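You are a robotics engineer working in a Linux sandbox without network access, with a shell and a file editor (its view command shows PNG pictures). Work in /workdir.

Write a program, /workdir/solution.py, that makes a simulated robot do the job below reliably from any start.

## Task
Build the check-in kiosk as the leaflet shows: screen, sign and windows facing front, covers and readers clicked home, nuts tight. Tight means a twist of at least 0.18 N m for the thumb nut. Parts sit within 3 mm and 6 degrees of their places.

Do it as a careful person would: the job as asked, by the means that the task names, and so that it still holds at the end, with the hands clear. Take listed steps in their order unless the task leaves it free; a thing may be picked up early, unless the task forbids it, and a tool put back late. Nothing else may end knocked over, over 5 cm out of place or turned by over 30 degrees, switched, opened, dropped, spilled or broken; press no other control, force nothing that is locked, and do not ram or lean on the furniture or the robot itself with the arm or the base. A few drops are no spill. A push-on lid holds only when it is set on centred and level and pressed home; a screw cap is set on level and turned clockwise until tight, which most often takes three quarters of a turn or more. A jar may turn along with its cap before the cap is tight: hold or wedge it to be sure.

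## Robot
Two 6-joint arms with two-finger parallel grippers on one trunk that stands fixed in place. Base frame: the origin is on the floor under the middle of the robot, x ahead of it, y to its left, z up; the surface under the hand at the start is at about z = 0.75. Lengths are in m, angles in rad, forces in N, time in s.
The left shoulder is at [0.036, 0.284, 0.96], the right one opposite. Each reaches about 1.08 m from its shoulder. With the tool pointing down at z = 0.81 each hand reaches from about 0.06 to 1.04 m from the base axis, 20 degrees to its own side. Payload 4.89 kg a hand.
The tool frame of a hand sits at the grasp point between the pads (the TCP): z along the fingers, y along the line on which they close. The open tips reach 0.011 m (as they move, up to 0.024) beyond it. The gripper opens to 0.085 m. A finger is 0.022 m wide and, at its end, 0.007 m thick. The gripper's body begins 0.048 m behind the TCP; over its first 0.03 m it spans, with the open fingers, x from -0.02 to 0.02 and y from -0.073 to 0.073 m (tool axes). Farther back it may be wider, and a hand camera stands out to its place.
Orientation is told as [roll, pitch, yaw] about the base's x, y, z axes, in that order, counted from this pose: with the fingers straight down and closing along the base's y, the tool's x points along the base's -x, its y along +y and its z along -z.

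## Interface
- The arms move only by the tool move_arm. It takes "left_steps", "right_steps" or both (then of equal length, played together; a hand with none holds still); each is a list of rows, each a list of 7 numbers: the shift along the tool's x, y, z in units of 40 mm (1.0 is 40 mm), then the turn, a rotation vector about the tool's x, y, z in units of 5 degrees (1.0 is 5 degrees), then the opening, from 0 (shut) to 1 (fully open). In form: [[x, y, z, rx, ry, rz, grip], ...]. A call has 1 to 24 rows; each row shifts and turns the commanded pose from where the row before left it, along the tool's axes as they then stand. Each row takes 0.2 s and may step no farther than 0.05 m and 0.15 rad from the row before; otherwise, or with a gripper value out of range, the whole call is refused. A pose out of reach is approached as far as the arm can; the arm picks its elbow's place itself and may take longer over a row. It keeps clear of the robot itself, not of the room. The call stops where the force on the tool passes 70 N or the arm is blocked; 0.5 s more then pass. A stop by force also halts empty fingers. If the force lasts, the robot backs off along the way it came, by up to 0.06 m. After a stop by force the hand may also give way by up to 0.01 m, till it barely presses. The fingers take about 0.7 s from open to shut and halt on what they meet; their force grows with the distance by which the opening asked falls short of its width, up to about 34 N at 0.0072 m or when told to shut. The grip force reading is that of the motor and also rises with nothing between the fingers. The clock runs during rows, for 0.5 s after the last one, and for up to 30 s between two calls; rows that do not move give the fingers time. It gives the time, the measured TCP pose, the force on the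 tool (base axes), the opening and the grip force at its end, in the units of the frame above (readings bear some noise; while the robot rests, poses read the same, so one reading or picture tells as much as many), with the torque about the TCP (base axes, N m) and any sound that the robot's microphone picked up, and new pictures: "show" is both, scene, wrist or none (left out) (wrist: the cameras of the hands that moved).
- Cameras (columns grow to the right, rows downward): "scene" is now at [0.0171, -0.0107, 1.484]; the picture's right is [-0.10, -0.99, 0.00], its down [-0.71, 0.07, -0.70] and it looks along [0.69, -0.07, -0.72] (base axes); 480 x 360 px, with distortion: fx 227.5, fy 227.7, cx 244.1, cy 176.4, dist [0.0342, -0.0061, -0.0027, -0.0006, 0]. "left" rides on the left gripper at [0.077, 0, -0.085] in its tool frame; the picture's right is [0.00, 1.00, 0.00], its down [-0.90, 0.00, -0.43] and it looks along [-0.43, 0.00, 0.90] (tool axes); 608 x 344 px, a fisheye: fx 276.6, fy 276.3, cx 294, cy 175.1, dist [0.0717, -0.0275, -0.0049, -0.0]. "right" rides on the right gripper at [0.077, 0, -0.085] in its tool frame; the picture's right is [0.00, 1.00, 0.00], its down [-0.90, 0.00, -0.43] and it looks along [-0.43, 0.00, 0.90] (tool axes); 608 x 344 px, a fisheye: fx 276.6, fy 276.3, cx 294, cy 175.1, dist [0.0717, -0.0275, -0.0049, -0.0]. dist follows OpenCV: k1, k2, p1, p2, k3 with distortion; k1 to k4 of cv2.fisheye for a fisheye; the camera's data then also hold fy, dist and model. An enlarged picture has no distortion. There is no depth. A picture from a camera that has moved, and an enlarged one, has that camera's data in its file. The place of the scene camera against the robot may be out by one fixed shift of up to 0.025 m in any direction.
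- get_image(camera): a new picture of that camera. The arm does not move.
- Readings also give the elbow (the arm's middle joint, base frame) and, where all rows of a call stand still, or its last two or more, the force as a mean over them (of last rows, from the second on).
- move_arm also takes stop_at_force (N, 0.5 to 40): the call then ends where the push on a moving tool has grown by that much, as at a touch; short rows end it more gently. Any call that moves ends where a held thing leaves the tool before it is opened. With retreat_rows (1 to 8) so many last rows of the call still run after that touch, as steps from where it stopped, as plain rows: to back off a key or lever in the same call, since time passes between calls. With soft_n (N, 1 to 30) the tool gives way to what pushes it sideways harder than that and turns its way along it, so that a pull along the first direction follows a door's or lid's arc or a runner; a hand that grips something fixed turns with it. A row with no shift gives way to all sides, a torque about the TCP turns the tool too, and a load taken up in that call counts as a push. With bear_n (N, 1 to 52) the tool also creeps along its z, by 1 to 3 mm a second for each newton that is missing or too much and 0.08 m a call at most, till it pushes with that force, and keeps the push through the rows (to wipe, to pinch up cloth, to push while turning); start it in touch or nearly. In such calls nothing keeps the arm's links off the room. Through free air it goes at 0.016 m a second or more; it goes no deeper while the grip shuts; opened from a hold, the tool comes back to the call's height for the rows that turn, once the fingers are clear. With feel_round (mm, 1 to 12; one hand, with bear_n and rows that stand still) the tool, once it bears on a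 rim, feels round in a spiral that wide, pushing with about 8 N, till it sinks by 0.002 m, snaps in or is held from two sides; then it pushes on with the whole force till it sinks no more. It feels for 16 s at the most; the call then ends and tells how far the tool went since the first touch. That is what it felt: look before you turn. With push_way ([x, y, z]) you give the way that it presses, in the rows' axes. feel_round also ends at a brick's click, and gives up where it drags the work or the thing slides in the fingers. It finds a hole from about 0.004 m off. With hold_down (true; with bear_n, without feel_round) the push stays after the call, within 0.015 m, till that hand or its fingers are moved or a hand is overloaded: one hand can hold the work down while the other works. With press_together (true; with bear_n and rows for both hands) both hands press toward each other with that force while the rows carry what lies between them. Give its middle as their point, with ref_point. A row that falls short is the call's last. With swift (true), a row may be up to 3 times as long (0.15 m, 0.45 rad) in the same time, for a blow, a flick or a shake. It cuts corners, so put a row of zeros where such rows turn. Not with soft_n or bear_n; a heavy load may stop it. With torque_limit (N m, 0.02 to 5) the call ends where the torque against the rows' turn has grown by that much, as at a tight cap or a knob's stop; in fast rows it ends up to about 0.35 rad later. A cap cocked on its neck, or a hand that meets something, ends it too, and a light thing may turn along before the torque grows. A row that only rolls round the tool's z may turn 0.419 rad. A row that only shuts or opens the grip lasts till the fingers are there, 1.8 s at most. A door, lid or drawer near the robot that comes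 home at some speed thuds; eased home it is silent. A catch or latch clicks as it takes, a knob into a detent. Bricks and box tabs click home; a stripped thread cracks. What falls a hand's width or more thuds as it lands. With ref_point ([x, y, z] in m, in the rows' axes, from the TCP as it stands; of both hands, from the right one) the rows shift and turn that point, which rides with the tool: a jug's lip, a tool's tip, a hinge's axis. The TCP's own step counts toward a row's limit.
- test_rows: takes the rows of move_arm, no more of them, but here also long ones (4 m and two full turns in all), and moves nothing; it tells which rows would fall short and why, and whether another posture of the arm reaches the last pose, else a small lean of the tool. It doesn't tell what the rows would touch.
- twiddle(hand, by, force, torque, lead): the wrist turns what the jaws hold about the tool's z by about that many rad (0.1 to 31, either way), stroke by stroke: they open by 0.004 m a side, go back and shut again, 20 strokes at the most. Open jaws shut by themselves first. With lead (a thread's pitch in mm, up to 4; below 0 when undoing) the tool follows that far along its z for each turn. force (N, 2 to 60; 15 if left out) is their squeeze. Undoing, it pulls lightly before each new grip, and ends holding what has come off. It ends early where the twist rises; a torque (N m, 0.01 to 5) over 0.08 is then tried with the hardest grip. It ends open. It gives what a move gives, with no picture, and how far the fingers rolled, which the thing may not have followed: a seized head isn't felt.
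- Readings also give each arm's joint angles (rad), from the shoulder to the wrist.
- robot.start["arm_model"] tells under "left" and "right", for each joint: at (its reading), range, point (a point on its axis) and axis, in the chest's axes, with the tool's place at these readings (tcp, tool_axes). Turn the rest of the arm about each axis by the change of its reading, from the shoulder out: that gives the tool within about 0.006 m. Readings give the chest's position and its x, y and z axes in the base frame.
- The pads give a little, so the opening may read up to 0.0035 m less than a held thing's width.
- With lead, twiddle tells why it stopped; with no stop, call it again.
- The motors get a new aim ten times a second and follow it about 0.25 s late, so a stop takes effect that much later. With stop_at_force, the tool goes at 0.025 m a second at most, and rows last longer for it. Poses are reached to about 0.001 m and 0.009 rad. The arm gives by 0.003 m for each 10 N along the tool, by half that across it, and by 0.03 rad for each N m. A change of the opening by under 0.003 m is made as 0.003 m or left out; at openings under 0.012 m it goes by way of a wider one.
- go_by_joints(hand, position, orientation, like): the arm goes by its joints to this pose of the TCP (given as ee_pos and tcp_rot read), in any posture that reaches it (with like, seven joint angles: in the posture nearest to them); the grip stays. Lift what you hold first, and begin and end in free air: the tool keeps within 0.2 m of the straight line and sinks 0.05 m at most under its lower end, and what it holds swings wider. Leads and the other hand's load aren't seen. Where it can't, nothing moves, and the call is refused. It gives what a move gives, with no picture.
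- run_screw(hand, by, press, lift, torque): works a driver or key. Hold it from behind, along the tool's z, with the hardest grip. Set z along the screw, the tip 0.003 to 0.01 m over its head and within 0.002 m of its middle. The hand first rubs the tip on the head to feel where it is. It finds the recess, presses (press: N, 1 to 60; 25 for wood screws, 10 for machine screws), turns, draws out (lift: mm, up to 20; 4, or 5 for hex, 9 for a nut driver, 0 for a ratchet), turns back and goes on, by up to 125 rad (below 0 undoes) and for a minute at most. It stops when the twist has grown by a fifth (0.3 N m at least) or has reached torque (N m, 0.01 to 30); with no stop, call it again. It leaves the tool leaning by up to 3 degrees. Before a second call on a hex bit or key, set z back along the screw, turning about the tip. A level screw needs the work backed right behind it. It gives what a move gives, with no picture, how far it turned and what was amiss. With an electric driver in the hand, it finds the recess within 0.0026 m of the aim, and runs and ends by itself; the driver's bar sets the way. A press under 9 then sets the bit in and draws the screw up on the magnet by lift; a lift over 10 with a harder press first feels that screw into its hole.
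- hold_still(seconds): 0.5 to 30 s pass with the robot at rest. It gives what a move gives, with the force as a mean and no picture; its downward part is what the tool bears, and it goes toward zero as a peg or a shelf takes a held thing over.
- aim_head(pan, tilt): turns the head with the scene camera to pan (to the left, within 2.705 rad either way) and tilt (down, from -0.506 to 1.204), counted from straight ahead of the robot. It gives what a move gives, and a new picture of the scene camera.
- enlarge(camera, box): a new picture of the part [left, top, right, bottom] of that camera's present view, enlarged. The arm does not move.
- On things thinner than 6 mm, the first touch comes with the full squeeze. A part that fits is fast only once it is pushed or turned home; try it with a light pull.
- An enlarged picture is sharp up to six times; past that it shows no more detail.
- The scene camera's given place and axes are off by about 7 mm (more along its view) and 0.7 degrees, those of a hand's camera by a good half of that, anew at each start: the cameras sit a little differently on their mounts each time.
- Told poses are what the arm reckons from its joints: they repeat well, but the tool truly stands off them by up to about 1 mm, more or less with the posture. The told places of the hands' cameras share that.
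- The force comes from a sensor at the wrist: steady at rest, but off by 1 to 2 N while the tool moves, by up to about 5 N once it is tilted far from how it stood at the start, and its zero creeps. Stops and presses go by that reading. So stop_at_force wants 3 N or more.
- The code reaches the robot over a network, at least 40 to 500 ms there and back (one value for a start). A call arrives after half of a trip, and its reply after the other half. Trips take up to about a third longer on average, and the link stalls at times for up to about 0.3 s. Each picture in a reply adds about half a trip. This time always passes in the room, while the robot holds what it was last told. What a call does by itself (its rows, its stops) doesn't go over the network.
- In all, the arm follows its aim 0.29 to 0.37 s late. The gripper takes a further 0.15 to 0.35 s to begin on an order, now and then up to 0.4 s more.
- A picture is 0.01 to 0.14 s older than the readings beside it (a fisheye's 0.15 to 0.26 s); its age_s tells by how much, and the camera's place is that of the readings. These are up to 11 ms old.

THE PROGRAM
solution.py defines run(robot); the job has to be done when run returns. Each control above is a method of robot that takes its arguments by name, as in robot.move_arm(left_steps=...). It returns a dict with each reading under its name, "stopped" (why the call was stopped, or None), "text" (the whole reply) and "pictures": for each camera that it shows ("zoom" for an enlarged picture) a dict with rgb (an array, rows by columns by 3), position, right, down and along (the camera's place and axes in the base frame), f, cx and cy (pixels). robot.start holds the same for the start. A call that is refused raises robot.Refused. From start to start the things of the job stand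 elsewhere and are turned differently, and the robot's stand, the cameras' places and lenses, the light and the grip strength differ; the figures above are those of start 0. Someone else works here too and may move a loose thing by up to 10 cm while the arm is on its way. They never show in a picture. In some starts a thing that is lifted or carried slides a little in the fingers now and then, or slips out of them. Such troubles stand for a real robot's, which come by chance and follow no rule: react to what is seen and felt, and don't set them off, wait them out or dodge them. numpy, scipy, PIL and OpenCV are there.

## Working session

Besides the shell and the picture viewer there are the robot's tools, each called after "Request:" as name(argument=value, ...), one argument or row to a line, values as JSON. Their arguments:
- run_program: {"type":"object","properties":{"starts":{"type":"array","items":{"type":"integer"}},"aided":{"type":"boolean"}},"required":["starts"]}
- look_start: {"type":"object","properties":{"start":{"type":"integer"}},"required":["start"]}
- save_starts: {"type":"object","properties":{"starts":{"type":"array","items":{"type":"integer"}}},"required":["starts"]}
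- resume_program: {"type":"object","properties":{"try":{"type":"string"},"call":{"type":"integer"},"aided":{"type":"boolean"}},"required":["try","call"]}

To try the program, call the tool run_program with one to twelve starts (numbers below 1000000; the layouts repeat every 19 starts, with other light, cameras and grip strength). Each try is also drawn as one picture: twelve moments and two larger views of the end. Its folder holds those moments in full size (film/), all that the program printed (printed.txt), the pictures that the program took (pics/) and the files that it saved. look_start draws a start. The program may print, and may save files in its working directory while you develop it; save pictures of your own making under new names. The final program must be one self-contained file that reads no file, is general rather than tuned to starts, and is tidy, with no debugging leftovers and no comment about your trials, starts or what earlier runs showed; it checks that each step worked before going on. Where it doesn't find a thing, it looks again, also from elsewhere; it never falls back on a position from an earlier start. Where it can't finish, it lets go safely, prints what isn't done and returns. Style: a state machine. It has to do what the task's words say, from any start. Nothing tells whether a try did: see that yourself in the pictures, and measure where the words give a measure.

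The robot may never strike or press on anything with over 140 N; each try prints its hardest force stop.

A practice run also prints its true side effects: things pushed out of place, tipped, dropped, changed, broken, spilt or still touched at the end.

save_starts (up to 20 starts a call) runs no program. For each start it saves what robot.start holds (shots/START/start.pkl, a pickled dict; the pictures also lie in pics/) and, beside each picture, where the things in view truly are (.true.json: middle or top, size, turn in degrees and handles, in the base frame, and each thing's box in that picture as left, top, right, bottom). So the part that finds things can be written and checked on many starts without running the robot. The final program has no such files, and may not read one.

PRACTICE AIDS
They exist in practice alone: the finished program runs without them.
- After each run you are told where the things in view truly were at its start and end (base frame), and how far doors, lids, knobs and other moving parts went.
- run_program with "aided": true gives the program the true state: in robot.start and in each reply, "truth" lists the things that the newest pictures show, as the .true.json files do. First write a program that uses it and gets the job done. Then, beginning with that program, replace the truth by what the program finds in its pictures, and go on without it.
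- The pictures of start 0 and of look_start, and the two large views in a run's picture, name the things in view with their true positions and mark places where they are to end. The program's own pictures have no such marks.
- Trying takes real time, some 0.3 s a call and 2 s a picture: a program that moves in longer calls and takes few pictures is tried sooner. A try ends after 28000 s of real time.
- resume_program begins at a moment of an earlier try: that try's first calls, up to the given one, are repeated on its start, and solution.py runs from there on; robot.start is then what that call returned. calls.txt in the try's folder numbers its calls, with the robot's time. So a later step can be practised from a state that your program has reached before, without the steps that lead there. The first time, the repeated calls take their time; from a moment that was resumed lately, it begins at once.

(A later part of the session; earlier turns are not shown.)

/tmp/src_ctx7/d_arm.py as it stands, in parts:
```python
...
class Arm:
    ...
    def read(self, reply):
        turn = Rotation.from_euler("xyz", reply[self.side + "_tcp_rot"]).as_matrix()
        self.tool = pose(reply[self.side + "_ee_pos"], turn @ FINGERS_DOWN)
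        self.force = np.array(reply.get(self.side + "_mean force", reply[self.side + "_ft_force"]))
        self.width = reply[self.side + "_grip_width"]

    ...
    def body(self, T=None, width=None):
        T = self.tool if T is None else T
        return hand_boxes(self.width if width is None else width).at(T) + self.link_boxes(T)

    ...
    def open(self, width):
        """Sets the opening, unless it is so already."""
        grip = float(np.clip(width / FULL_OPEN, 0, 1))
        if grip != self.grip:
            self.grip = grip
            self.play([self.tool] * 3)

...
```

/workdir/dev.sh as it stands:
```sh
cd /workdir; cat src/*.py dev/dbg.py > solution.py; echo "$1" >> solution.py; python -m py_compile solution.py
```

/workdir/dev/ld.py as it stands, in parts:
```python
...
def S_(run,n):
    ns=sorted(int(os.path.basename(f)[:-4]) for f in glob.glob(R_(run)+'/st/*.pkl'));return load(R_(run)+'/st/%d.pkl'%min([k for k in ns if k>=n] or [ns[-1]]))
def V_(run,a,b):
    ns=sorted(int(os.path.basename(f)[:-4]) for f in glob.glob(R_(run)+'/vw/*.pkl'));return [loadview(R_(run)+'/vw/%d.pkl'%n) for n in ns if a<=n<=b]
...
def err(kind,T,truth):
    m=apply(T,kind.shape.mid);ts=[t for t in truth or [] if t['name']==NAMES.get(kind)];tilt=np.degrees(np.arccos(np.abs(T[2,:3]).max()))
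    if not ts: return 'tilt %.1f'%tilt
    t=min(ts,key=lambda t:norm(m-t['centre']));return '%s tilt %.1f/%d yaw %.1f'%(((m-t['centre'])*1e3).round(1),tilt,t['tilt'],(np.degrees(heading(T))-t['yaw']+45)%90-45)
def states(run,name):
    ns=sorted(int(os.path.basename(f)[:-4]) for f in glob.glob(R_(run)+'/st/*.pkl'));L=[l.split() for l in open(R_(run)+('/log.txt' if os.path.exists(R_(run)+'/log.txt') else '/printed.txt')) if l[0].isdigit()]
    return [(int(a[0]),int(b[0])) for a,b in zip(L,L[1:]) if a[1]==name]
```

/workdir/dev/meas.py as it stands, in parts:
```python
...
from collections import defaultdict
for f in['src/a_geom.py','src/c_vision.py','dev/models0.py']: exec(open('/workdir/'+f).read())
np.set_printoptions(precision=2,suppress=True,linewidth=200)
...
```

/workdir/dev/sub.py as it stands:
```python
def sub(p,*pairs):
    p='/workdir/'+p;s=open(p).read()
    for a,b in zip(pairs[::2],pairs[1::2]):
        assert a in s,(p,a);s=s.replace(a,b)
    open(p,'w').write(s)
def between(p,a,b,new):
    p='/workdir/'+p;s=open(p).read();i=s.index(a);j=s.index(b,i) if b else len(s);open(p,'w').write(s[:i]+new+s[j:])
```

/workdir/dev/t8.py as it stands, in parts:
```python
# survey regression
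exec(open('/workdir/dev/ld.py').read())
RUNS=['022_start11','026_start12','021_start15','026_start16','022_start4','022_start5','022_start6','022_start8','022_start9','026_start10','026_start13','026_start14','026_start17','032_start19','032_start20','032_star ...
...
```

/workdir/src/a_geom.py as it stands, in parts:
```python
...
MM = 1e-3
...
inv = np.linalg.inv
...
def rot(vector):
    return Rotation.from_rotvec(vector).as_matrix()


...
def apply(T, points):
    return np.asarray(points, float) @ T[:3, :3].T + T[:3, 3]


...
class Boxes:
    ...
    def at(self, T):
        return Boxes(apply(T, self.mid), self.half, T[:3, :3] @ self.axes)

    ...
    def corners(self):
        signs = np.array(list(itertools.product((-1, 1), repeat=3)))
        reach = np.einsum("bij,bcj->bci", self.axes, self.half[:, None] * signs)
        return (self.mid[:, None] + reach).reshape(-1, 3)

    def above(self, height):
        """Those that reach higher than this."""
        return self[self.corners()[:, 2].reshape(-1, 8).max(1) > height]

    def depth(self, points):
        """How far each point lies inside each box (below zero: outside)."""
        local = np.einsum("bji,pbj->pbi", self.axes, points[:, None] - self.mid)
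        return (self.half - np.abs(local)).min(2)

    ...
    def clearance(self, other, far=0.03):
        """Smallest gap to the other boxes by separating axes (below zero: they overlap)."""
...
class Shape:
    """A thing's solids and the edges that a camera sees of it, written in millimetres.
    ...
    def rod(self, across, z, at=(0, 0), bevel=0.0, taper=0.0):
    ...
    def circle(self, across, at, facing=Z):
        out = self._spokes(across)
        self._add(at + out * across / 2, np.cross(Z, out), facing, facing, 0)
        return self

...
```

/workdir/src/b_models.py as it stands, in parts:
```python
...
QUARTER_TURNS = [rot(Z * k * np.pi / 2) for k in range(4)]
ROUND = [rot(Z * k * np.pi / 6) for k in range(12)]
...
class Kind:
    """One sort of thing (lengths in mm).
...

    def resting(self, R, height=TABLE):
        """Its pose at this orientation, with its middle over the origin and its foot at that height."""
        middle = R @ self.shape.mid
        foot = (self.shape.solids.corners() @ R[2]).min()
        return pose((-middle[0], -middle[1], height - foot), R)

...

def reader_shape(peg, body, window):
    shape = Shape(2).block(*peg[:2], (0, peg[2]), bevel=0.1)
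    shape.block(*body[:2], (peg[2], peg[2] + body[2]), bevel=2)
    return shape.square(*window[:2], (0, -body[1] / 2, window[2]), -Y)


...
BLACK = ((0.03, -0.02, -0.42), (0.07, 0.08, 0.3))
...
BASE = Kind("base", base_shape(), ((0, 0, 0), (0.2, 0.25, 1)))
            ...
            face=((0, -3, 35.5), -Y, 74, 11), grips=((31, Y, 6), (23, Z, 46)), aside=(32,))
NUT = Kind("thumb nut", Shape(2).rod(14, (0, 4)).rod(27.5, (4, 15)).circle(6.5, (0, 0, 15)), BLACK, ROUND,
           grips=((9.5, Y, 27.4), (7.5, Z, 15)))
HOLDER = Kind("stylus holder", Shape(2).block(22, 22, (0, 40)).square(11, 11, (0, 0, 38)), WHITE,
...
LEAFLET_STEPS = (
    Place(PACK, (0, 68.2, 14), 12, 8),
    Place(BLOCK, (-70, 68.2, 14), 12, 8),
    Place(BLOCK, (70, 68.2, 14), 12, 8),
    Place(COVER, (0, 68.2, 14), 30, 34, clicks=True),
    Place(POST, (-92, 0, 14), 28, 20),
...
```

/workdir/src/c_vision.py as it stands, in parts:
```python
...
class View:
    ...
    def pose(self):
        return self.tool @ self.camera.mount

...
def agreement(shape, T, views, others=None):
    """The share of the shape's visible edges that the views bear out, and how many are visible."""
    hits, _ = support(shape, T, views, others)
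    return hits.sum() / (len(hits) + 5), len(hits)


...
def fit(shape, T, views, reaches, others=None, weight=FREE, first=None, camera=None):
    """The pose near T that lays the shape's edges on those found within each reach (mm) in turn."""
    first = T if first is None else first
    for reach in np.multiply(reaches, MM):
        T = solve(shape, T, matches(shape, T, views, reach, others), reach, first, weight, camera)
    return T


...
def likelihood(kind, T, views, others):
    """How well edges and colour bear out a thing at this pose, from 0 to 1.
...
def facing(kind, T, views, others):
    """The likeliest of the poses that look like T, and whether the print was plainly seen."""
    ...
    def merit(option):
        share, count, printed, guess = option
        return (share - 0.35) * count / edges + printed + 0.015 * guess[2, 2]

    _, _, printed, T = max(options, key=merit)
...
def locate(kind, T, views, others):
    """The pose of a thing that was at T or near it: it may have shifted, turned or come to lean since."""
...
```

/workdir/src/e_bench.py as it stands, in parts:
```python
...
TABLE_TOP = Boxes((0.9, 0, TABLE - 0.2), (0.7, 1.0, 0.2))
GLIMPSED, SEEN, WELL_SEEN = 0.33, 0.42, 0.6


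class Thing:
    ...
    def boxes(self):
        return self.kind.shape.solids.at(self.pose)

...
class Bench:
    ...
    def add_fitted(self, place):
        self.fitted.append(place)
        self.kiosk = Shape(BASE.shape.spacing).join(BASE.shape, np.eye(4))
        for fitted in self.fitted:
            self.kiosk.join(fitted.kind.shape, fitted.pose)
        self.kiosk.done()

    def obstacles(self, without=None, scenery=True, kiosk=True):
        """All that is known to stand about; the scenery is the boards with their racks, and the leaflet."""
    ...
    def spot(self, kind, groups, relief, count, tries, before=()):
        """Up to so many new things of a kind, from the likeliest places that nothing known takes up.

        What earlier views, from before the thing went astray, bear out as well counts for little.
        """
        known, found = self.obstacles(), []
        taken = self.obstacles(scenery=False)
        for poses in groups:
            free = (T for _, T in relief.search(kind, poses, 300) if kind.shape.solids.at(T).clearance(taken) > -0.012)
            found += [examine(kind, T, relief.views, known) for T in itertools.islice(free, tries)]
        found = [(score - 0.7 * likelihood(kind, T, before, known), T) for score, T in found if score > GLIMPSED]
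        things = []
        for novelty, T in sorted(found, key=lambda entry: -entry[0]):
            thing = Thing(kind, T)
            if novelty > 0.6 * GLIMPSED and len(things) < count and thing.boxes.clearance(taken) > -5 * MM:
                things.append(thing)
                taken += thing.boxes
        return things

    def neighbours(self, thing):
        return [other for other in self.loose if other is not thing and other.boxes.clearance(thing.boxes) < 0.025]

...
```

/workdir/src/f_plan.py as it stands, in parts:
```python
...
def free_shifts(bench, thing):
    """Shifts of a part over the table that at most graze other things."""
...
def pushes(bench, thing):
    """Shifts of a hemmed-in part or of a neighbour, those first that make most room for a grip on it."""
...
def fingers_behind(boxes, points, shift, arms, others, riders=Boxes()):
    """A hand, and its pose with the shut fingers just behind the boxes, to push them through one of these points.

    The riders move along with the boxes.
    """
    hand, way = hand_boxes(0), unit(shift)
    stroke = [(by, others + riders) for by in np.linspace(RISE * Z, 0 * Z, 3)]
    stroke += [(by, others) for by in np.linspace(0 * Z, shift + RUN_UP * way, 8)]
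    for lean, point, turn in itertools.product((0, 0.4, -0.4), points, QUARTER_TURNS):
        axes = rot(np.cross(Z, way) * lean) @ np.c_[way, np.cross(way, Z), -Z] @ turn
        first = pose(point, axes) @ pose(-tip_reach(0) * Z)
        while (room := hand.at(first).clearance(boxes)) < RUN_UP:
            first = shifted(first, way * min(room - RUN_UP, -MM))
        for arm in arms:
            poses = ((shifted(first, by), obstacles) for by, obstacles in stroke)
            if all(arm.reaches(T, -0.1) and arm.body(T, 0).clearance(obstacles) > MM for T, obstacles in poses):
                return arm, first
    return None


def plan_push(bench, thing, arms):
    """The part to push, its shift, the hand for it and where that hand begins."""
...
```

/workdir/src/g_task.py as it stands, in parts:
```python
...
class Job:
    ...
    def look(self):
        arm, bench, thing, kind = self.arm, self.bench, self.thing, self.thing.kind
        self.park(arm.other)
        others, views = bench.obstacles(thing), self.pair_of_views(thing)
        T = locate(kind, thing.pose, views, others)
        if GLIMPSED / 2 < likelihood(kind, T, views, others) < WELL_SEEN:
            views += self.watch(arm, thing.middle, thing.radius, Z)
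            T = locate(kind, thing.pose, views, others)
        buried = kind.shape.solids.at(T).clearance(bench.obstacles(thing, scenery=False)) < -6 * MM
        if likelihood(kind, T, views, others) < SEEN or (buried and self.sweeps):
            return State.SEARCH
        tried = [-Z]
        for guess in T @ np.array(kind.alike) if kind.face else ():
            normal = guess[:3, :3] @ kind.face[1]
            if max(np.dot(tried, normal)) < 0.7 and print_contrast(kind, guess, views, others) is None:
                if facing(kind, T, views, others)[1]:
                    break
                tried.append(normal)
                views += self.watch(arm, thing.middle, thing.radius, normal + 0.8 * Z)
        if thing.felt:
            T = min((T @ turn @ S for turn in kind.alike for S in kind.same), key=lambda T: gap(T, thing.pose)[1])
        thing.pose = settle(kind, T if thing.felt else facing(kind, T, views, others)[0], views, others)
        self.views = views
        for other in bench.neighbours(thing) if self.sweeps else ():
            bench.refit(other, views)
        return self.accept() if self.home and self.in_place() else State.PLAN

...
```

View /workdir/v/a.png

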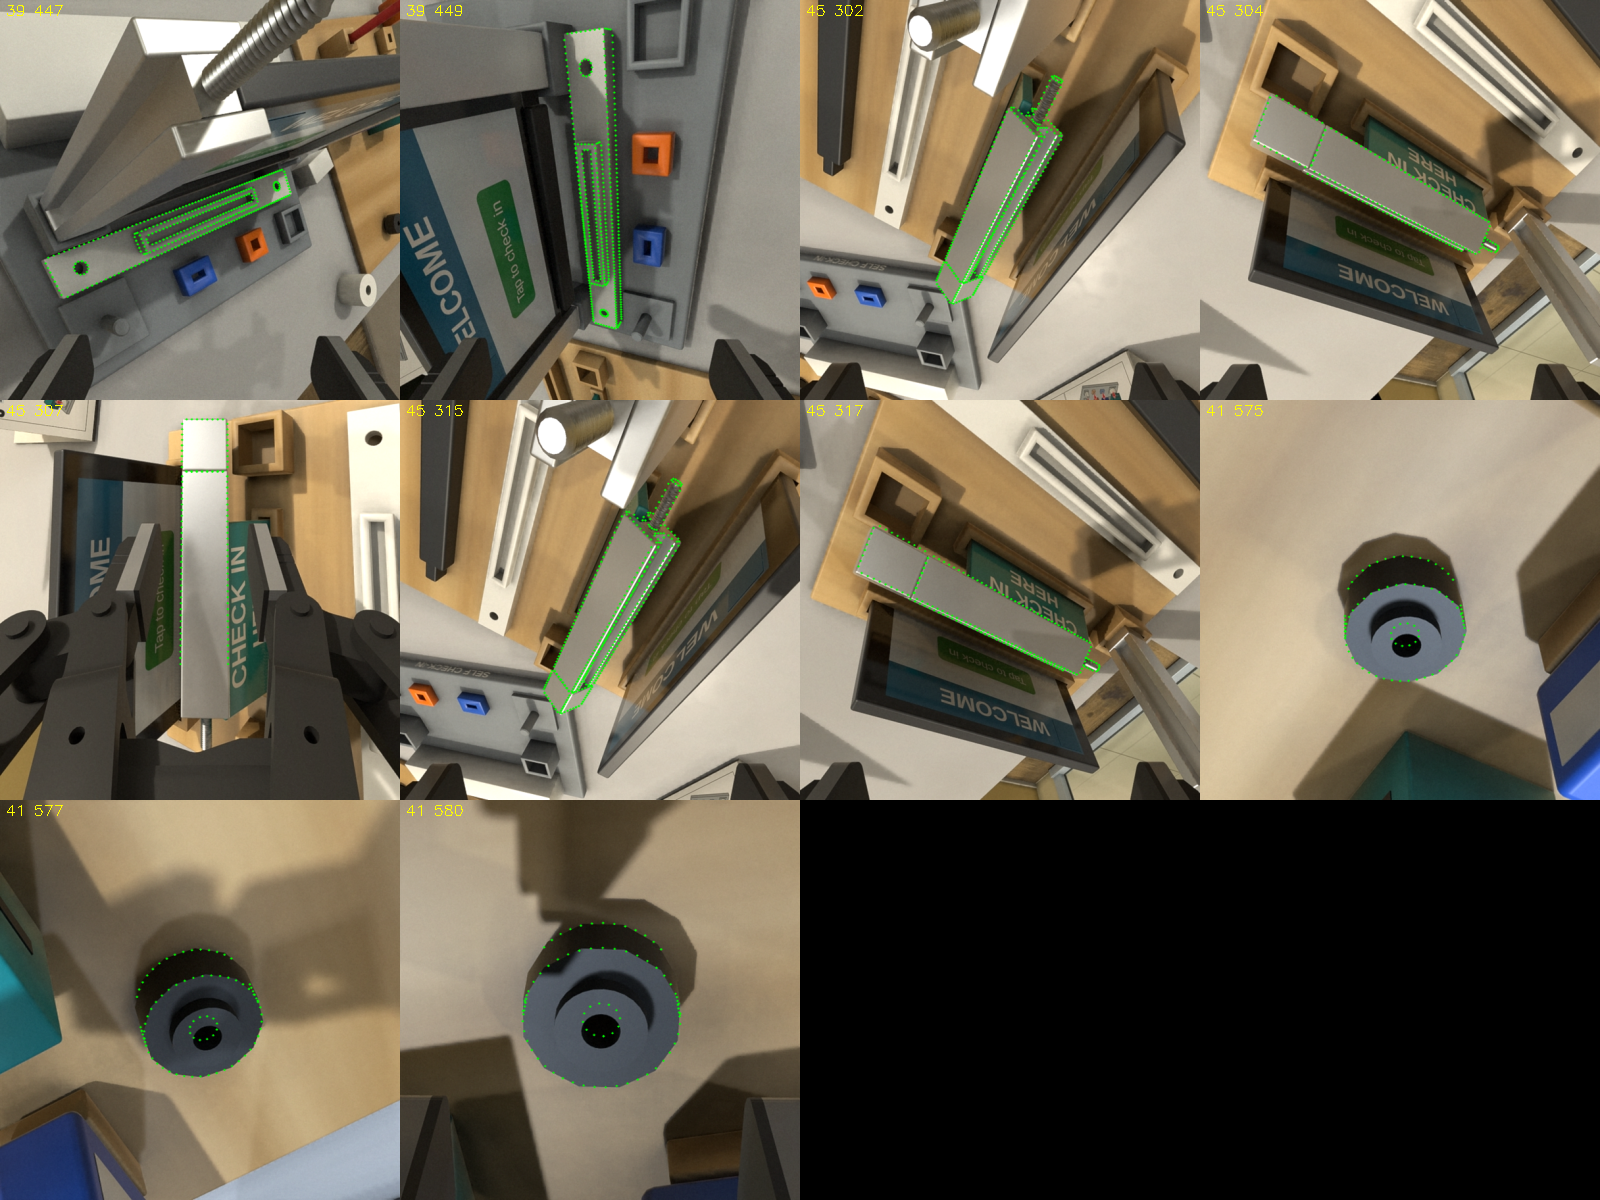

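```bash
cd /workdir; cat > /tmp/a.py <<'E'
exec(open('/workdir/dev/sub.py').read())
sub('src/b_models.py','NUT = Kind("thumb nut", Shape(2).rod(14, (0, 4)).rod(27.5, (4, 15)).circle(6.5, (0, 0, 15)), BLACK, ROUND,\n           grips','NUT = Kind("thumb nut", nut_shape(), BLACK, ROUND, grips',
'def reader_shape','''def nut_shape():
    return Shape(2).rod(14, (0, 4)).circle(6.5, (0, 0, 0), -Z).rod(27.5, (4, 15)).circle(6.5, (0, 0, 15))


def reader_shape''')
exec(open('/workdir/dev/ld.py').read())
for run,a,bb in (('038_start41',573,577),('038_start41',542,546),('038_start41',515,520),('038_start56',520,530)):
    a=min(x for x in states(run,'LOOK') if x[0]>=a);job,st=S_(run,a[1]);b=job.bench;t=job.thing;kind=t.kind;views=V_(run,a[0]+1,a[1]);others=b.obstacles(t)
    print(run,a,kind.name,len(kind.alike))
    for turn in kind.alike:
        g=fit(kind.shape,t.pose@turn,views,(2,1.5,1.2),others);print('  ',g[2,2].round(2),agreement(kind.shape,g,views,others),kind.shape.solids.at(g).clearance(others))
for run,a,bb in (('038_start45',300,304),('038_start45',311,317),('038_start45',348,353),('038_start45',418,423),('038_start45',488,493)):
    job,st=S_(run,a);b=job.bench;t=job.thing;kind=t.kind;views=V_(run,a+1,bb);others=b.obstacles(t)
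    T=locate(kind,t.pose,views,others);print(a,len(views),likelihood(kind,T,views,others),agreement(kind.shape,T,views,others),kind.shape.solids.at(T).clearance(b.obstacles(t,scenery=False)),T[2,:3],err(kind,T,views[-1].truth),[(x.kind.name,x.middle,x.pose[2,:3]) for x in b.neighbours(t)])
print([x for x in views[-1].truth if 'sign' in x['name'] or 'post' in x['name']])
job,st=S_('038_start39',449);b=job.bench;t=job.thing;arms=job.arms
print(inv(b.base)@t.pose,t.boxes.clearance(b.obstacles(t).above(t.boxes.corners()[:,2].min()+.003)))
print(np.array(list(free_shifts(b,t)))@b.base[:3,:3]);P=pushes(b,t);print([(m.kind.name,s@b.base[:3,:3]) for m,s in P])
E
OMP_NUM_THREADS=1 python /tmp/a.py
```

```text
038_start41 (573, 577) thumb nut 2
   1.0 (np.float64(0.7677763649999745), 162) -0.004401991310673573
   -1.0 (np.float64(0.6730801303040259), 227) -0.0004388439135135709
038_start41 (542, 546) thumb nut 2
   1.0 (np.float64(0.8567782381275709), 165) -0.0003681272754946847
   -1.0 (np.float64(0.5392215547929892), 233) 0.0036101480159812104
038_start41 (515, 520) thumb nut 2
   1.0 (np.float64(0.8622048793431263), 164) -0.0003047858062951984
   -1.0 (np.float64(0.5340444783365857), 233) 0.003645211782801632
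038_start56 (530, 534) thumb nut 2
   1.0 (np.float64(0.8249724860923742), 164) -4.220876960610989e-06
   -1.0 (np.float64(0.5140403135776785), 233) 0.003910515919234665
300 2 0.785112608913415 (np.float64(0.7868426367789143), 569) 0.001324946053519869 [-0.56   0.829  0.004] [-0.2  0.1  0.4] tilt 34.0/90 yaw -0.0 [('post', array([0.67 , 0.297, 0.844]), array([0.   , 0.003, 1.   ])), ('tablet', array([0.734, 0.201, 0.811]), array([-0.004, -0.003,  1.   ])), ('sign', array([0.669, 0.201, 0.782]), array([0.   , 0.022, 1.   ]))]
311 2 0.7906675295846468 (np.float64(0.7933810783066393), 531) -0.009864530546496551 [-0.498  0.867  0.009] [ 0.4 -0.   0.7] tilt 29.9/90 yaw -0.1 [('post', array([0.67 , 0.297, 0.844]), array([0., 0., 1.])), ('sign', array([0.68 , 0.199, 0.779]), array([-0.072, -0.193,  0.979]))]
348 2 0.7773377348071665 (np.float64(0.7796630777654516), 530) -0.010201738079735456 [-0.495  0.869  0.006] [ 0.7 -0.1  0.3] tilt 29.7/90 yaw 0.1 [('post', array([0.67 , 0.297, 0.844]), array([0., 0., 1.])), ('sign', array([0.68 , 0.199, 0.779]), array([-0.072, -0.193,  0.979]))]
418 2 0.7692008080426478 (np.float64(0.7712533812151728), 568) -0.010396056844117423 [-0.53   0.848  0.   ] [ 0.4 -0.3  0.3] tilt 32.0/90 yaw -0.1 [('post', array([0.67 , 0.297, 0.844]), array([0., 0., 1.])), ('tablet', array([0.734, 0.201, 0.811]), array([-0.004, -0.003,  1.   ])), ('sign', array([0.68 , 0.199, 0.779]), array([-0.072, -0.193,  0.979]))]
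488 2 0.7794812728039577 (np.float64(0.7817192806168505), 529) -0.00950266873736539 [-0.495  0.869  0.003] [ 0.4 -0.   1.2] tilt 29.7/90 yaw 0.2 [('post', array([0.67 , 0.297, 0.844]), array([0., 0., 1.])), ('sign', array([0.68 , 0.199, 0.779]), array([-0.072, -0.193,  0.979]))]
[{'name': 'frame post', 'centre': [0.67, 0.297, 0.845], 'size': [0.024, 0.022, 0.172], 'yaw': -91.0, 'tilt': 0, 'foot_top_z': [0.759, 0.931]}, {'name': 'frame post', 'centre': [0.687, 0.183, 0.806], 'size': [0.024, 0.022, 0.172], 'yaw': -1.0, 'tilt': 90, 'foot_top_z': [0.79, 0.822]}, {'name': 'header sign', 'centre': [0.673, 0.202, 0.782], 'size': [0.1, 0.006, 0.046], 'yaw': -91.0, 'tilt': 15, 'foot_top_z': [0.759, 0.805]}]
[[-1.     0.006  0.001 -0.004]
 [-0.006 -1.     0.001 -0.027]
 [ 0.001  0.001  1.     0.013]
 [ 0.     0.     0.     1.   ]] -0.0003919374686139506
[[-0.01  -0.     0.   ]
 [-0.02  -0.     0.   ]
 [-0.03  -0.     0.   ]
 [-0.04  -0.     0.   ]
 [-0.05  -0.     0.   ]
 [-0.06  -0.     0.   ]
 [-0.009 -0.004  0.   ]
 [ 0.009 -0.004 -0.   ]
 [ 0.01   0.    -0.   ]
 [ 0.02   0.    -0.   ]
 [ 0.03   0.    -0.   ]
 [ 0.04   0.    -0.   ]
 [ 0.05   0.    -0.   ]
 [ 0.06   0.    -0.   ]
 [ 0.07   0.    -0.   ]
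 [ 0.08   0.    -0.   ]
 [ 0.09   0.    -0.   ]
 [ 0.1    0.    -0.   ]
 [ 0.11   0.001 -0.   ]
 [ 0.12   0.001 -0.   ]
 [ 0.13   0.001 -0.   ]
 [ 0.14   0.001 -0.   ]]
[('rail', array([-0.05, -0.  ,  0.  ])), ('rail', array([-0.06, -0.  ,  0.  ])), ('rail', array([ 0.11 ,  0.001, -0.   ])), ('rail', array([ 0.12 ,  0.001, -0.   ])), ('rail', array([ 0.1,  0. , -0. ])), ('rail', array([ 0.14 ,  0.001, -0.   ])), ('rail', array([ 0.08,  0.  , -0.  ])), ('rail', array([ 0.13 ,  0.001, -0.   ])), ('rail', array([ 0.09,  0.  , -0.  ]))]
```

```bash
cd /workdir; cat > /tmp/a.py <<'E'
exec(open('/workdir/dev/sub.py').read())
sub('src/f_plan.py','''    for lean, point, turn in itertools.product((0, 0.4, -0.4), points, QUARTER_TURNS):
        axes = rot(np.cross(Z, way) * lean) @ np.c_[way, np.cross(way, Z), -Z] @ turn
''','''    leans = [0 * Z] + [axis * lean for lean in (0.4, -0.4, 0.7, -0.7) for axis in (np.cross(Z, way), way)]
    for lean, point, turn in itertools.product(leans, points, QUARTER_TURNS):
        axes = rot(lean) @ np.c_[way, np.cross(way, Z), -Z] @ turn
''')
sub('src/b_models.py','''    def resting(self''','''    def buried(self, T, others):
        """The share of its body that at this pose would lie well inside of other things."""
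        points = self.body.mid + self.body.half * np.mgrid[-0.8:0.8:5j, -0.8:0.8:5j, -0.8:0.8:5j].reshape(3, -1).T
        return (others.depth(apply(T, points)).max(1) > 1.5 * MM).mean()

    def resting(self''')
sub('src/e_bench.py','if kind.shape.solids.at(T).clearance(taken) > -0.012)','if kind.buried(T, taken) < 0.35)',
'and thing.boxes.clearance(taken) > -5 * MM:','and kind.buried(T, taken) < BURIED:',
'GLIMPSED, SEEN, WELL_SEEN = 0.33, 0.42, 0.6\n','GLIMPSED, SEEN, WELL_SEEN = 0.33, 0.42, 0.6\nBURIED = 0.13\n')
sub('src/g_task.py','kind.shape.solids.at(T).clearance(bench.obstacles(thing, scenery=False)) < -6 * MM','kind.buried(T, bench.obstacles(thing, scenery=False)) > BURIED')
sub('src/c_vision.py','''        return (share - 0.35) * count / edges + printed + 0.015 * guess[2, 2]
''','''        sunk = np.interp(-kind.shape.solids.at(guess).clearance(others), (2 * MM, 4 * MM), (0, 0.1))
        return (share - 0.35) * count / edges + printed + 0.015 * guess[2, 2] - sunk
''')
exec(open('/workdir/dev/ld.py').read())
job,st=S_('038_start39',449);b=job.bench;t=job.thing;arms=job.arms;t0=time.time()
p=plan_push(b,t,arms);print(p and (p[1],p[2].side,p[3]),time.time()-t0)
for run,a,bb in (('038_start45',311,317),('038_start45',348,353),('038_start41',573,577)):
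    job,st=S_(run,a);b=job.bench;t=job.thing;kind=t.kind;views=V_(run,a+1,bb);others=b.obstacles(t)
    T=locate(kind,t.pose,views,others);print(kind.buried(T,b.obstacles(t,scenery=False)),facing(kind,T,views,others)[0][2])
for x in b.loose: print(x.kind.name,x.kind.buried(x.pose,b.obstacles(x,scenery=False)),x.kind.buried(x.pose,b.obstacles(scenery=False)))
for p in LEAFLET_STEPS:
    b.fitted=[];b.kiosk=BASE.shape
    for q in LEAFLET_STEPS[:LEAFLET_STEPS.index(p)]: b.add_fitted(q)
    print(p.kind.name,p.kind.buried(p.pose,b.kiosk.solids),end='; ')
E
OMP_NUM_THREADS=1 python /tmp/a.py; cat dev/t8.py
```

```text
(array([0.004, 0.05 , 0.   ]), 'right', array([[-0.918,  0.079,  0.388,  0.655],
       [ 0.072,  0.997, -0.031, -0.051],
       [-0.389, -0.   , -0.921,  0.792],
       [ 0.   ,  0.   ,  0.   ,  1.   ]])) 5.038974285125732
0.024 [-0.495  0.869  0.007  0.806]
0.032 [-0.496  0.869  0.006  0.806]
0.0 [-0.003  0.001 -1.     0.774]
sign 0.0 0.6
printer cover 0.0 1.0
blue reader 0.0 1.0
stylus 0.0 0.36
orange reader 0.0 1.0
label roll 0.0 1.0
stylus holder 0.0 1.0
thumb nut 0.0 0.6
power pack 0.4; ballast block 0.4; ballast block 0.4; ballast cover 0.336; post 0.0; post 0.0; sill 0.0; tablet 0.0; rail 0.0; thumb nut 0.016; thumb nut 0.016; sign 0.2; stylus holder 0.2; label roll 0.032; orange reader 0.0; blue reader 0.0; printer cover 0.216; stylus 0.4; # survey regression
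exec(open('/workdir/dev/ld.py').read())
RUNS=['022_start11','026_start12','021_start15','026_start16','022_start4','022_start5','022_start6','022_start8','022_start9','026_start10','026_start13','026_start14','026_start17','032_start19','032_start20','032_start22','032_start24','032_start27','032_start36']
a=sys.argv[1:]
for run in (RUNS[int(a[0])::2] if a and len(a[0])==1 else a or RUNS):
    job,st=S_(run,175);V=job.first_views;t0=time.time();b=Bench();b.base=S_(run,int(states(run,'NEXT')[0][0]))[0].bench.base
    truth={t['name']+str(t['centre']):t for v in V for t in v.truth or []}.values()
    b.spot_leaflet(V);relief=Relief(V,*WORK_AREA);b.spot_parts(relief);b.spot_boards(relief)
    out=[]
    for x in b.loose:
        l=likelihood(x.kind,x.pose,V,b.obstacles(x));ts=[t for t in truth if t['name']==NAMES.get(x.kind)]
        e=min([norm(x.middle-t['centre']) for t in ts],default=0)
        if l<.45 or e>.004: out.append('%s %.2f %dmm'%(x.kind.name,l,e*1e3))
    print(run,'leaf',(b.leaflet.mid[0]-b.base[:3,3])[:2].round(2),'missing',[k.name for k in LOOSE_KINDS if b.missing(k)],out,['%.2f'%agreement(x.kind.shape,x.pose,V,b.obstacles(x))[0] for x in b.boards],'%.0fs'%(time.time()-t0),flush=True)
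```

```bash
cd /workdir; (OMP_NUM_THREADS=1 python dev/t8.py 0 > /tmp/t8_0.txt 2>&1; OMP_NUM_THREADS=1 python dev/t8.py 1 > /tmp/t8_1.txt 2>&1) > /dev/null 2>&1 &
cd /workdir; ./dev.sh "RESUME=[(('038_start39',449),9),(('038_start41',573),11),(('038_start45',300),5),(('037_start37',341),5)]"
```

```text
(no output)
```

Request:
resume_program(
  try="038_start39",
  call=449,
  aided=true,
)

```text
start 39: the program ran to its end; ended at 1218 s after 77 calls; force stops 0; side effects: none; picture: runs/039_start39/film.png
truly, at the start (base frame, m): kiosk base middle [0.702, 0.069, 0.772], turned -95.0 degrees; ballast block middle [0.523, -0.026, 0.765], turned 16.0 degrees; ballast block middle [0.632, -0.41, 0.769], turned 46.0 degrees; power pack middle [0.478, -0.299, 0.765], turned 73.0 degrees; frame post middle [0.715, 0.458, 0.845], turned -90.0 degrees; frame post middle [0.715, 0.266, 0.845], turned -90.0 degrees; tablet sill middle [0.6, 0.362, 0.767], turned -90.0 degrees; check-in tablet middle [0.78, 0.362, 0.811], turned -90.0 degrees; frame rail middle [0.653, 0.362, 0.769], turned -90.0 degrees; header sign middle [0.715, 0.362, 0.782], turned -90.0 degrees; label roll middle [0.51, -0.101, 0.764], turned -46.0 degrees; stylus holder middle [0.72, -0.113, 0.77], turned -18.0 degrees; stylus middle [0.767, -0.187, 0.806], turned -90.0 degrees; ballast cover middle [0.535, 0.362, 0.777], turned -90.0 degrees; thumb nut middle [0.543, -0.222, 0.766], turned -90.0 degrees; thumb nut middle [0.543, -0.302, 0.766], turned -90.0 degrees
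truly, at the end (base frame, m): kiosk base middle [0.702, 0.069, 0.772], turned -95.0 degrees; ballast block middle [0.776, 0.134, 0.779], turned 85.0 degrees; ballast block middle [0.764, -0.006, 0.779], turned 85.0 degrees; power pack middle [0.77, 0.064, 0.779], turned 85.0 degrees; frame post middle [0.695, -0.022, 0.85], turned 85.0 degrees; frame post middle [0.709, 0.161, 0.85], turned -95.0 degrees; tablet sill middle [0.702, 0.07, 0.8], turned 85.0 degrees; check-in tablet middle [0.701, 0.069, 0.86], turned -95.0 degrees; frame rail middle [0.702, 0.07, 0.924], turned -94.0 degrees; header sign middle [0.715, 0.362, 0.782], turned -90.0 degrees; label roll middle [0.51, -0.101, 0.764], turned -46.0 degrees; stylus holder middle [0.659, -0.112, 0.761], turned 2.0 degrees; stylus middle [0.767, -0.187, 0.806], turned -90.0 degrees; ballast cover middle [0.77, 0.064, 0.782], turned 85.0 degrees; thumb nut middle [0.543, -0.222, 0.766], turned -90.0 degrees; thumb nut middle [0.543, -0.302, 0.766], turned -90.0 degrees
[]
[] ['473 MOVED stylus holder [0.658, -0.136, 0.778] from [0.663, -0.096, 0.761]', '486 MOVED stylus holder [0.659, -0.112, 0.761] from [0.658, -0.136, 0.778]']
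END t=1218 real=125 cpu=39
```

Request:
resume_program(
  try="038_start41",
  call=573,
  aided=true,
)

```text
start 41: the program ran to its end; ended at 2226 s after 284 calls; force stops 0; side effects: none; picture: runs/040_start41/film.png
truly, at the start (base frame, m): kiosk base middle [0.742, -0.027, 0.772], turned -100.0 degrees; ballast block middle [0.632, -0.503, 0.765], turned -80.0 degrees; ballast block middle [0.739, -0.384, 0.774], turned -21.0 degrees; power pack middle [0.53, -0.223, 0.765], turned 84.0 degrees; frame post middle [0.765, 0.408, 0.845], turned -90.0 degrees; frame post middle [0.765, 0.216, 0.845], turned -90.0 degrees; tablet sill middle [0.524, 0.209, 0.758], turned 92.0 degrees; check-in tablet middle [0.83, 0.312, 0.811], turned -90.0 degrees; frame rail middle [0.703, 0.312, 0.769], turned -90.0 degrees; header sign middle [0.765, 0.312, 0.782], turned -90.0 degrees; label roll middle [0.576, -0.084, 0.764], turned 43.0 degrees; stylus holder middle [0.894, -0.375, 0.77], turned 157.0 degrees; stylus middle [0.817, -0.237, 0.806], turned -90.0 degrees; ballast cover middle [0.585, 0.312, 0.777], turned -90.0 degrees; thumb nut middle [0.61, -0.274, 0.766], turned -171.0 degrees; thumb nut middle [0.593, -0.352, 0.766], turned -90.0 degrees
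truly, at the end (base frame, m): kiosk base middle [0.742, -0.027, 0.772], turned -100.0 degrees; ballast block middle [0.798, -0.107, 0.779], turned 80.0 degrees; ballast block middle [0.822, 0.031, 0.779], turned 79.0 degrees; power pack middle [0.809, -0.038, 0.779], turned 80.0 degrees; frame post middle [0.726, -0.117, 0.85], turned 80.0 degrees; frame post middle [0.758, 0.064, 0.85], turned -100.0 degrees; tablet sill middle [0.742, -0.027, 0.8], turned 80.0 degrees; check-in tablet middle [0.742, -0.027, 0.86], turned -100.0 degrees; frame rail middle [0.742, -0.026, 0.924], turned 81.0 degrees; header sign middle [0.765, 0.312, 0.782], turned -90.0 degrees; label roll middle [0.576, -0.084, 0.764], turned 43.0 degrees; stylus holder middle [0.894, -0.375, 0.77], turned 157.0 degrees; stylus middle [0.817, -0.237, 0.806], turned -90.0 degrees; ballast cover middle [0.809, -0.038, 0.782], turned 80.0 degrees; thumb nut middle [0.758, 0.064, 0.933], turned -171.0 degrees; thumb nut middle [0.521, -0.173, 0.757], turned 79.0 degrees
Not done: thumb nut, sign, stylus holder, label roll, orange reader, blue reader, printer cover, stylus
[]
[] []
END t=2226 real=619 cpu=342
```

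Request:
resume_program(
  try="038_start45",
  call=300,
  aided=true,
)

```text
start 45: the program ran to its end; ended at 733 s after 47 calls; force stops 0; side effects: none; picture: runs/041_start45/film.png
truly, at the start (base frame, m): kiosk base middle [0.612, -0.09, 0.772], turned -154.0 degrees; ballast block middle [0.431, -0.36, 0.77], turned 30.0 degrees; ballast block middle [0.615, -0.268, 0.765], turned 180.0 degrees; power pack middle [0.42, -0.522, 0.764], turned 81.0 degrees; frame post middle [0.67, 0.297, 0.845], turned -91.0 degrees; frame post middle [0.667, 0.106, 0.845], turned -91.0 degrees; tablet sill middle [0.554, 0.203, 0.767], turned -91.0 degrees; check-in tablet middle [0.734, 0.201, 0.811], turned -91.0 degrees; frame rail middle [0.607, 0.202, 0.769], turned -91.0 degrees; header sign middle [0.669, 0.201, 0.782], turned -91.0 degrees; label roll middle [0.561, -0.59, 0.764], turned 88.0 degrees; stylus holder middle [0.714, -0.449, 0.779], turned -130.0 degrees; stylus middle [0.717, -0.337, 0.806], turned -90.0 degrees; ballast cover middle [0.489, 0.204, 0.777], turned -91.0 degrees; thumb nut middle [0.5, -0.385, 0.766], turned -136.0 degrees; thumb nut middle [0.513, -0.453, 0.766], turned -172.0 degrees
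truly, at the end (base frame, m): kiosk base middle [0.612, -0.09, 0.772], turned -154.0 degrees; ballast block middle [0.579, -0.182, 0.779], turned 26.0 degrees; ballast block middle [0.705, -0.119, 0.779], turned -154.0 degrees; power pack middle [0.642, -0.151, 0.779], turned -154.0 degrees; frame post middle [0.67, 0.297, 0.845], turned -91.0 degrees; frame post middle [0.694, -0.049, 0.85], turned -154.0 degrees; tablet sill middle [0.554, 0.203, 0.767], turned -91.0 degrees; check-in tablet middle [0.734, 0.201, 0.811], turned -91.0 degrees; frame rail middle [0.607, 0.202, 0.769], turned -91.0 degrees; header sign middle [0.668, 0.202, 0.782], turned -91.0 degrees; label roll middle [0.561, -0.59, 0.764], turned 88.0 degrees; stylus holder middle [0.714, -0.449, 0.779], turned -130.0 degrees; stylus middle [0.717, -0.337, 0.806], turned -90.0 degrees; ballast cover middle [0.642, -0.151, 0.782], turned 26.0 degrees; thumb nut middle [0.5, -0.385, 0.766], turned -136.0 degrees; thumb nut middle [0.513, -0.453, 0.766], turned -172.0 degrees
[]
[] ['313 MOVED header sign [0.669, 0.202, 0.782] from [0.673, 0.202, 0.782]']
END t=733 real=72 cpu=29
```

Request:
resume_program(
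  try="037_start37",
  call=341,
  aided=true,
)

```text
start 37: the program ran to its end; ended at 849 s after 43 calls; force stops 0; side effects: none; picture: runs/042_start37/film.png
truly, at the start (base frame, m): kiosk base middle [0.582, -0.066, 0.772], turned 71.0 degrees; ballast block middle [0.408, -0.004, 0.765], turned 69.0 degrees; ballast block middle [0.49, -0.404, 0.774], turned -121.0 degrees; power pack middle [0.411, -0.503, 0.764], turned 15.0 degrees; frame post middle [0.615, 0.358, 0.845], turned -90.0 degrees; frame post middle [0.615, 0.166, 0.845], turned -90.0 degrees; tablet sill middle [0.5, 0.262, 0.767], turned -90.0 degrees; check-in tablet middle [0.68, 0.262, 0.811], turned -90.0 degrees; frame rail middle [0.553, 0.262, 0.769], turned -90.0 degrees; header sign middle [0.615, 0.262, 0.782], turned -90.0 degrees; label roll middle [0.556, -0.49, 0.77], turned -173.0 degrees; stylus holder middle [0.8, -0.392, 0.77], turned -139.0 degrees; stylus middle [0.657, -0.282, 0.806], turned -90.0 degrees; ballast cover middle [0.435, 0.262, 0.777], turned -90.0 degrees; thumb nut middle [0.433, -0.319, 0.766], turned -90.0 degrees; thumb nut middle [0.417, -0.401, 0.766], turned 173.0 degrees
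truly, at the end (base frame, m): kiosk base middle [0.582, -0.066, 0.772], turned 71.0 degrees; ballast block middle [0.495, -0.111, 0.779], turned 72.0 degrees; ballast block middle [0.539, 0.021, 0.779], turned -109.0 degrees; frame post middle [0.615, 0.358, 0.845], turned -90.0 degrees; frame post middle [0.553, -0.154, 0.85], turned -109.0 degrees; tablet sill middle [0.5, 0.262, 0.767], turned -90.0 degrees; check-in tablet middle [0.68, 0.262, 0.811], turned -90.0 degrees; frame rail middle [0.553, 0.262, 0.769], turned -90.0 degrees; header sign middle [0.619, 0.262, 0.782], turned -90.0 degrees; label roll middle [0.556, -0.49, 0.77], turned -173.0 degrees; stylus holder middle [0.8, -0.392, 0.77], turned -139.0 degrees; stylus middle [0.657, -0.282, 0.806], turned -90.0 degrees; ballast cover middle [0.518, -0.045, 0.782], turned -109.0 degrees; thumb nut middle [0.433, -0.319, 0.766], turned -90.0 degrees; thumb nut middle [0.417, -0.401, 0.766], turned 173.0 degrees; printer cover middle [0.58, -0.358, 0.779], turned -90.0 degrees
[]
[] []
END t=849 real=66 cpu=22
```

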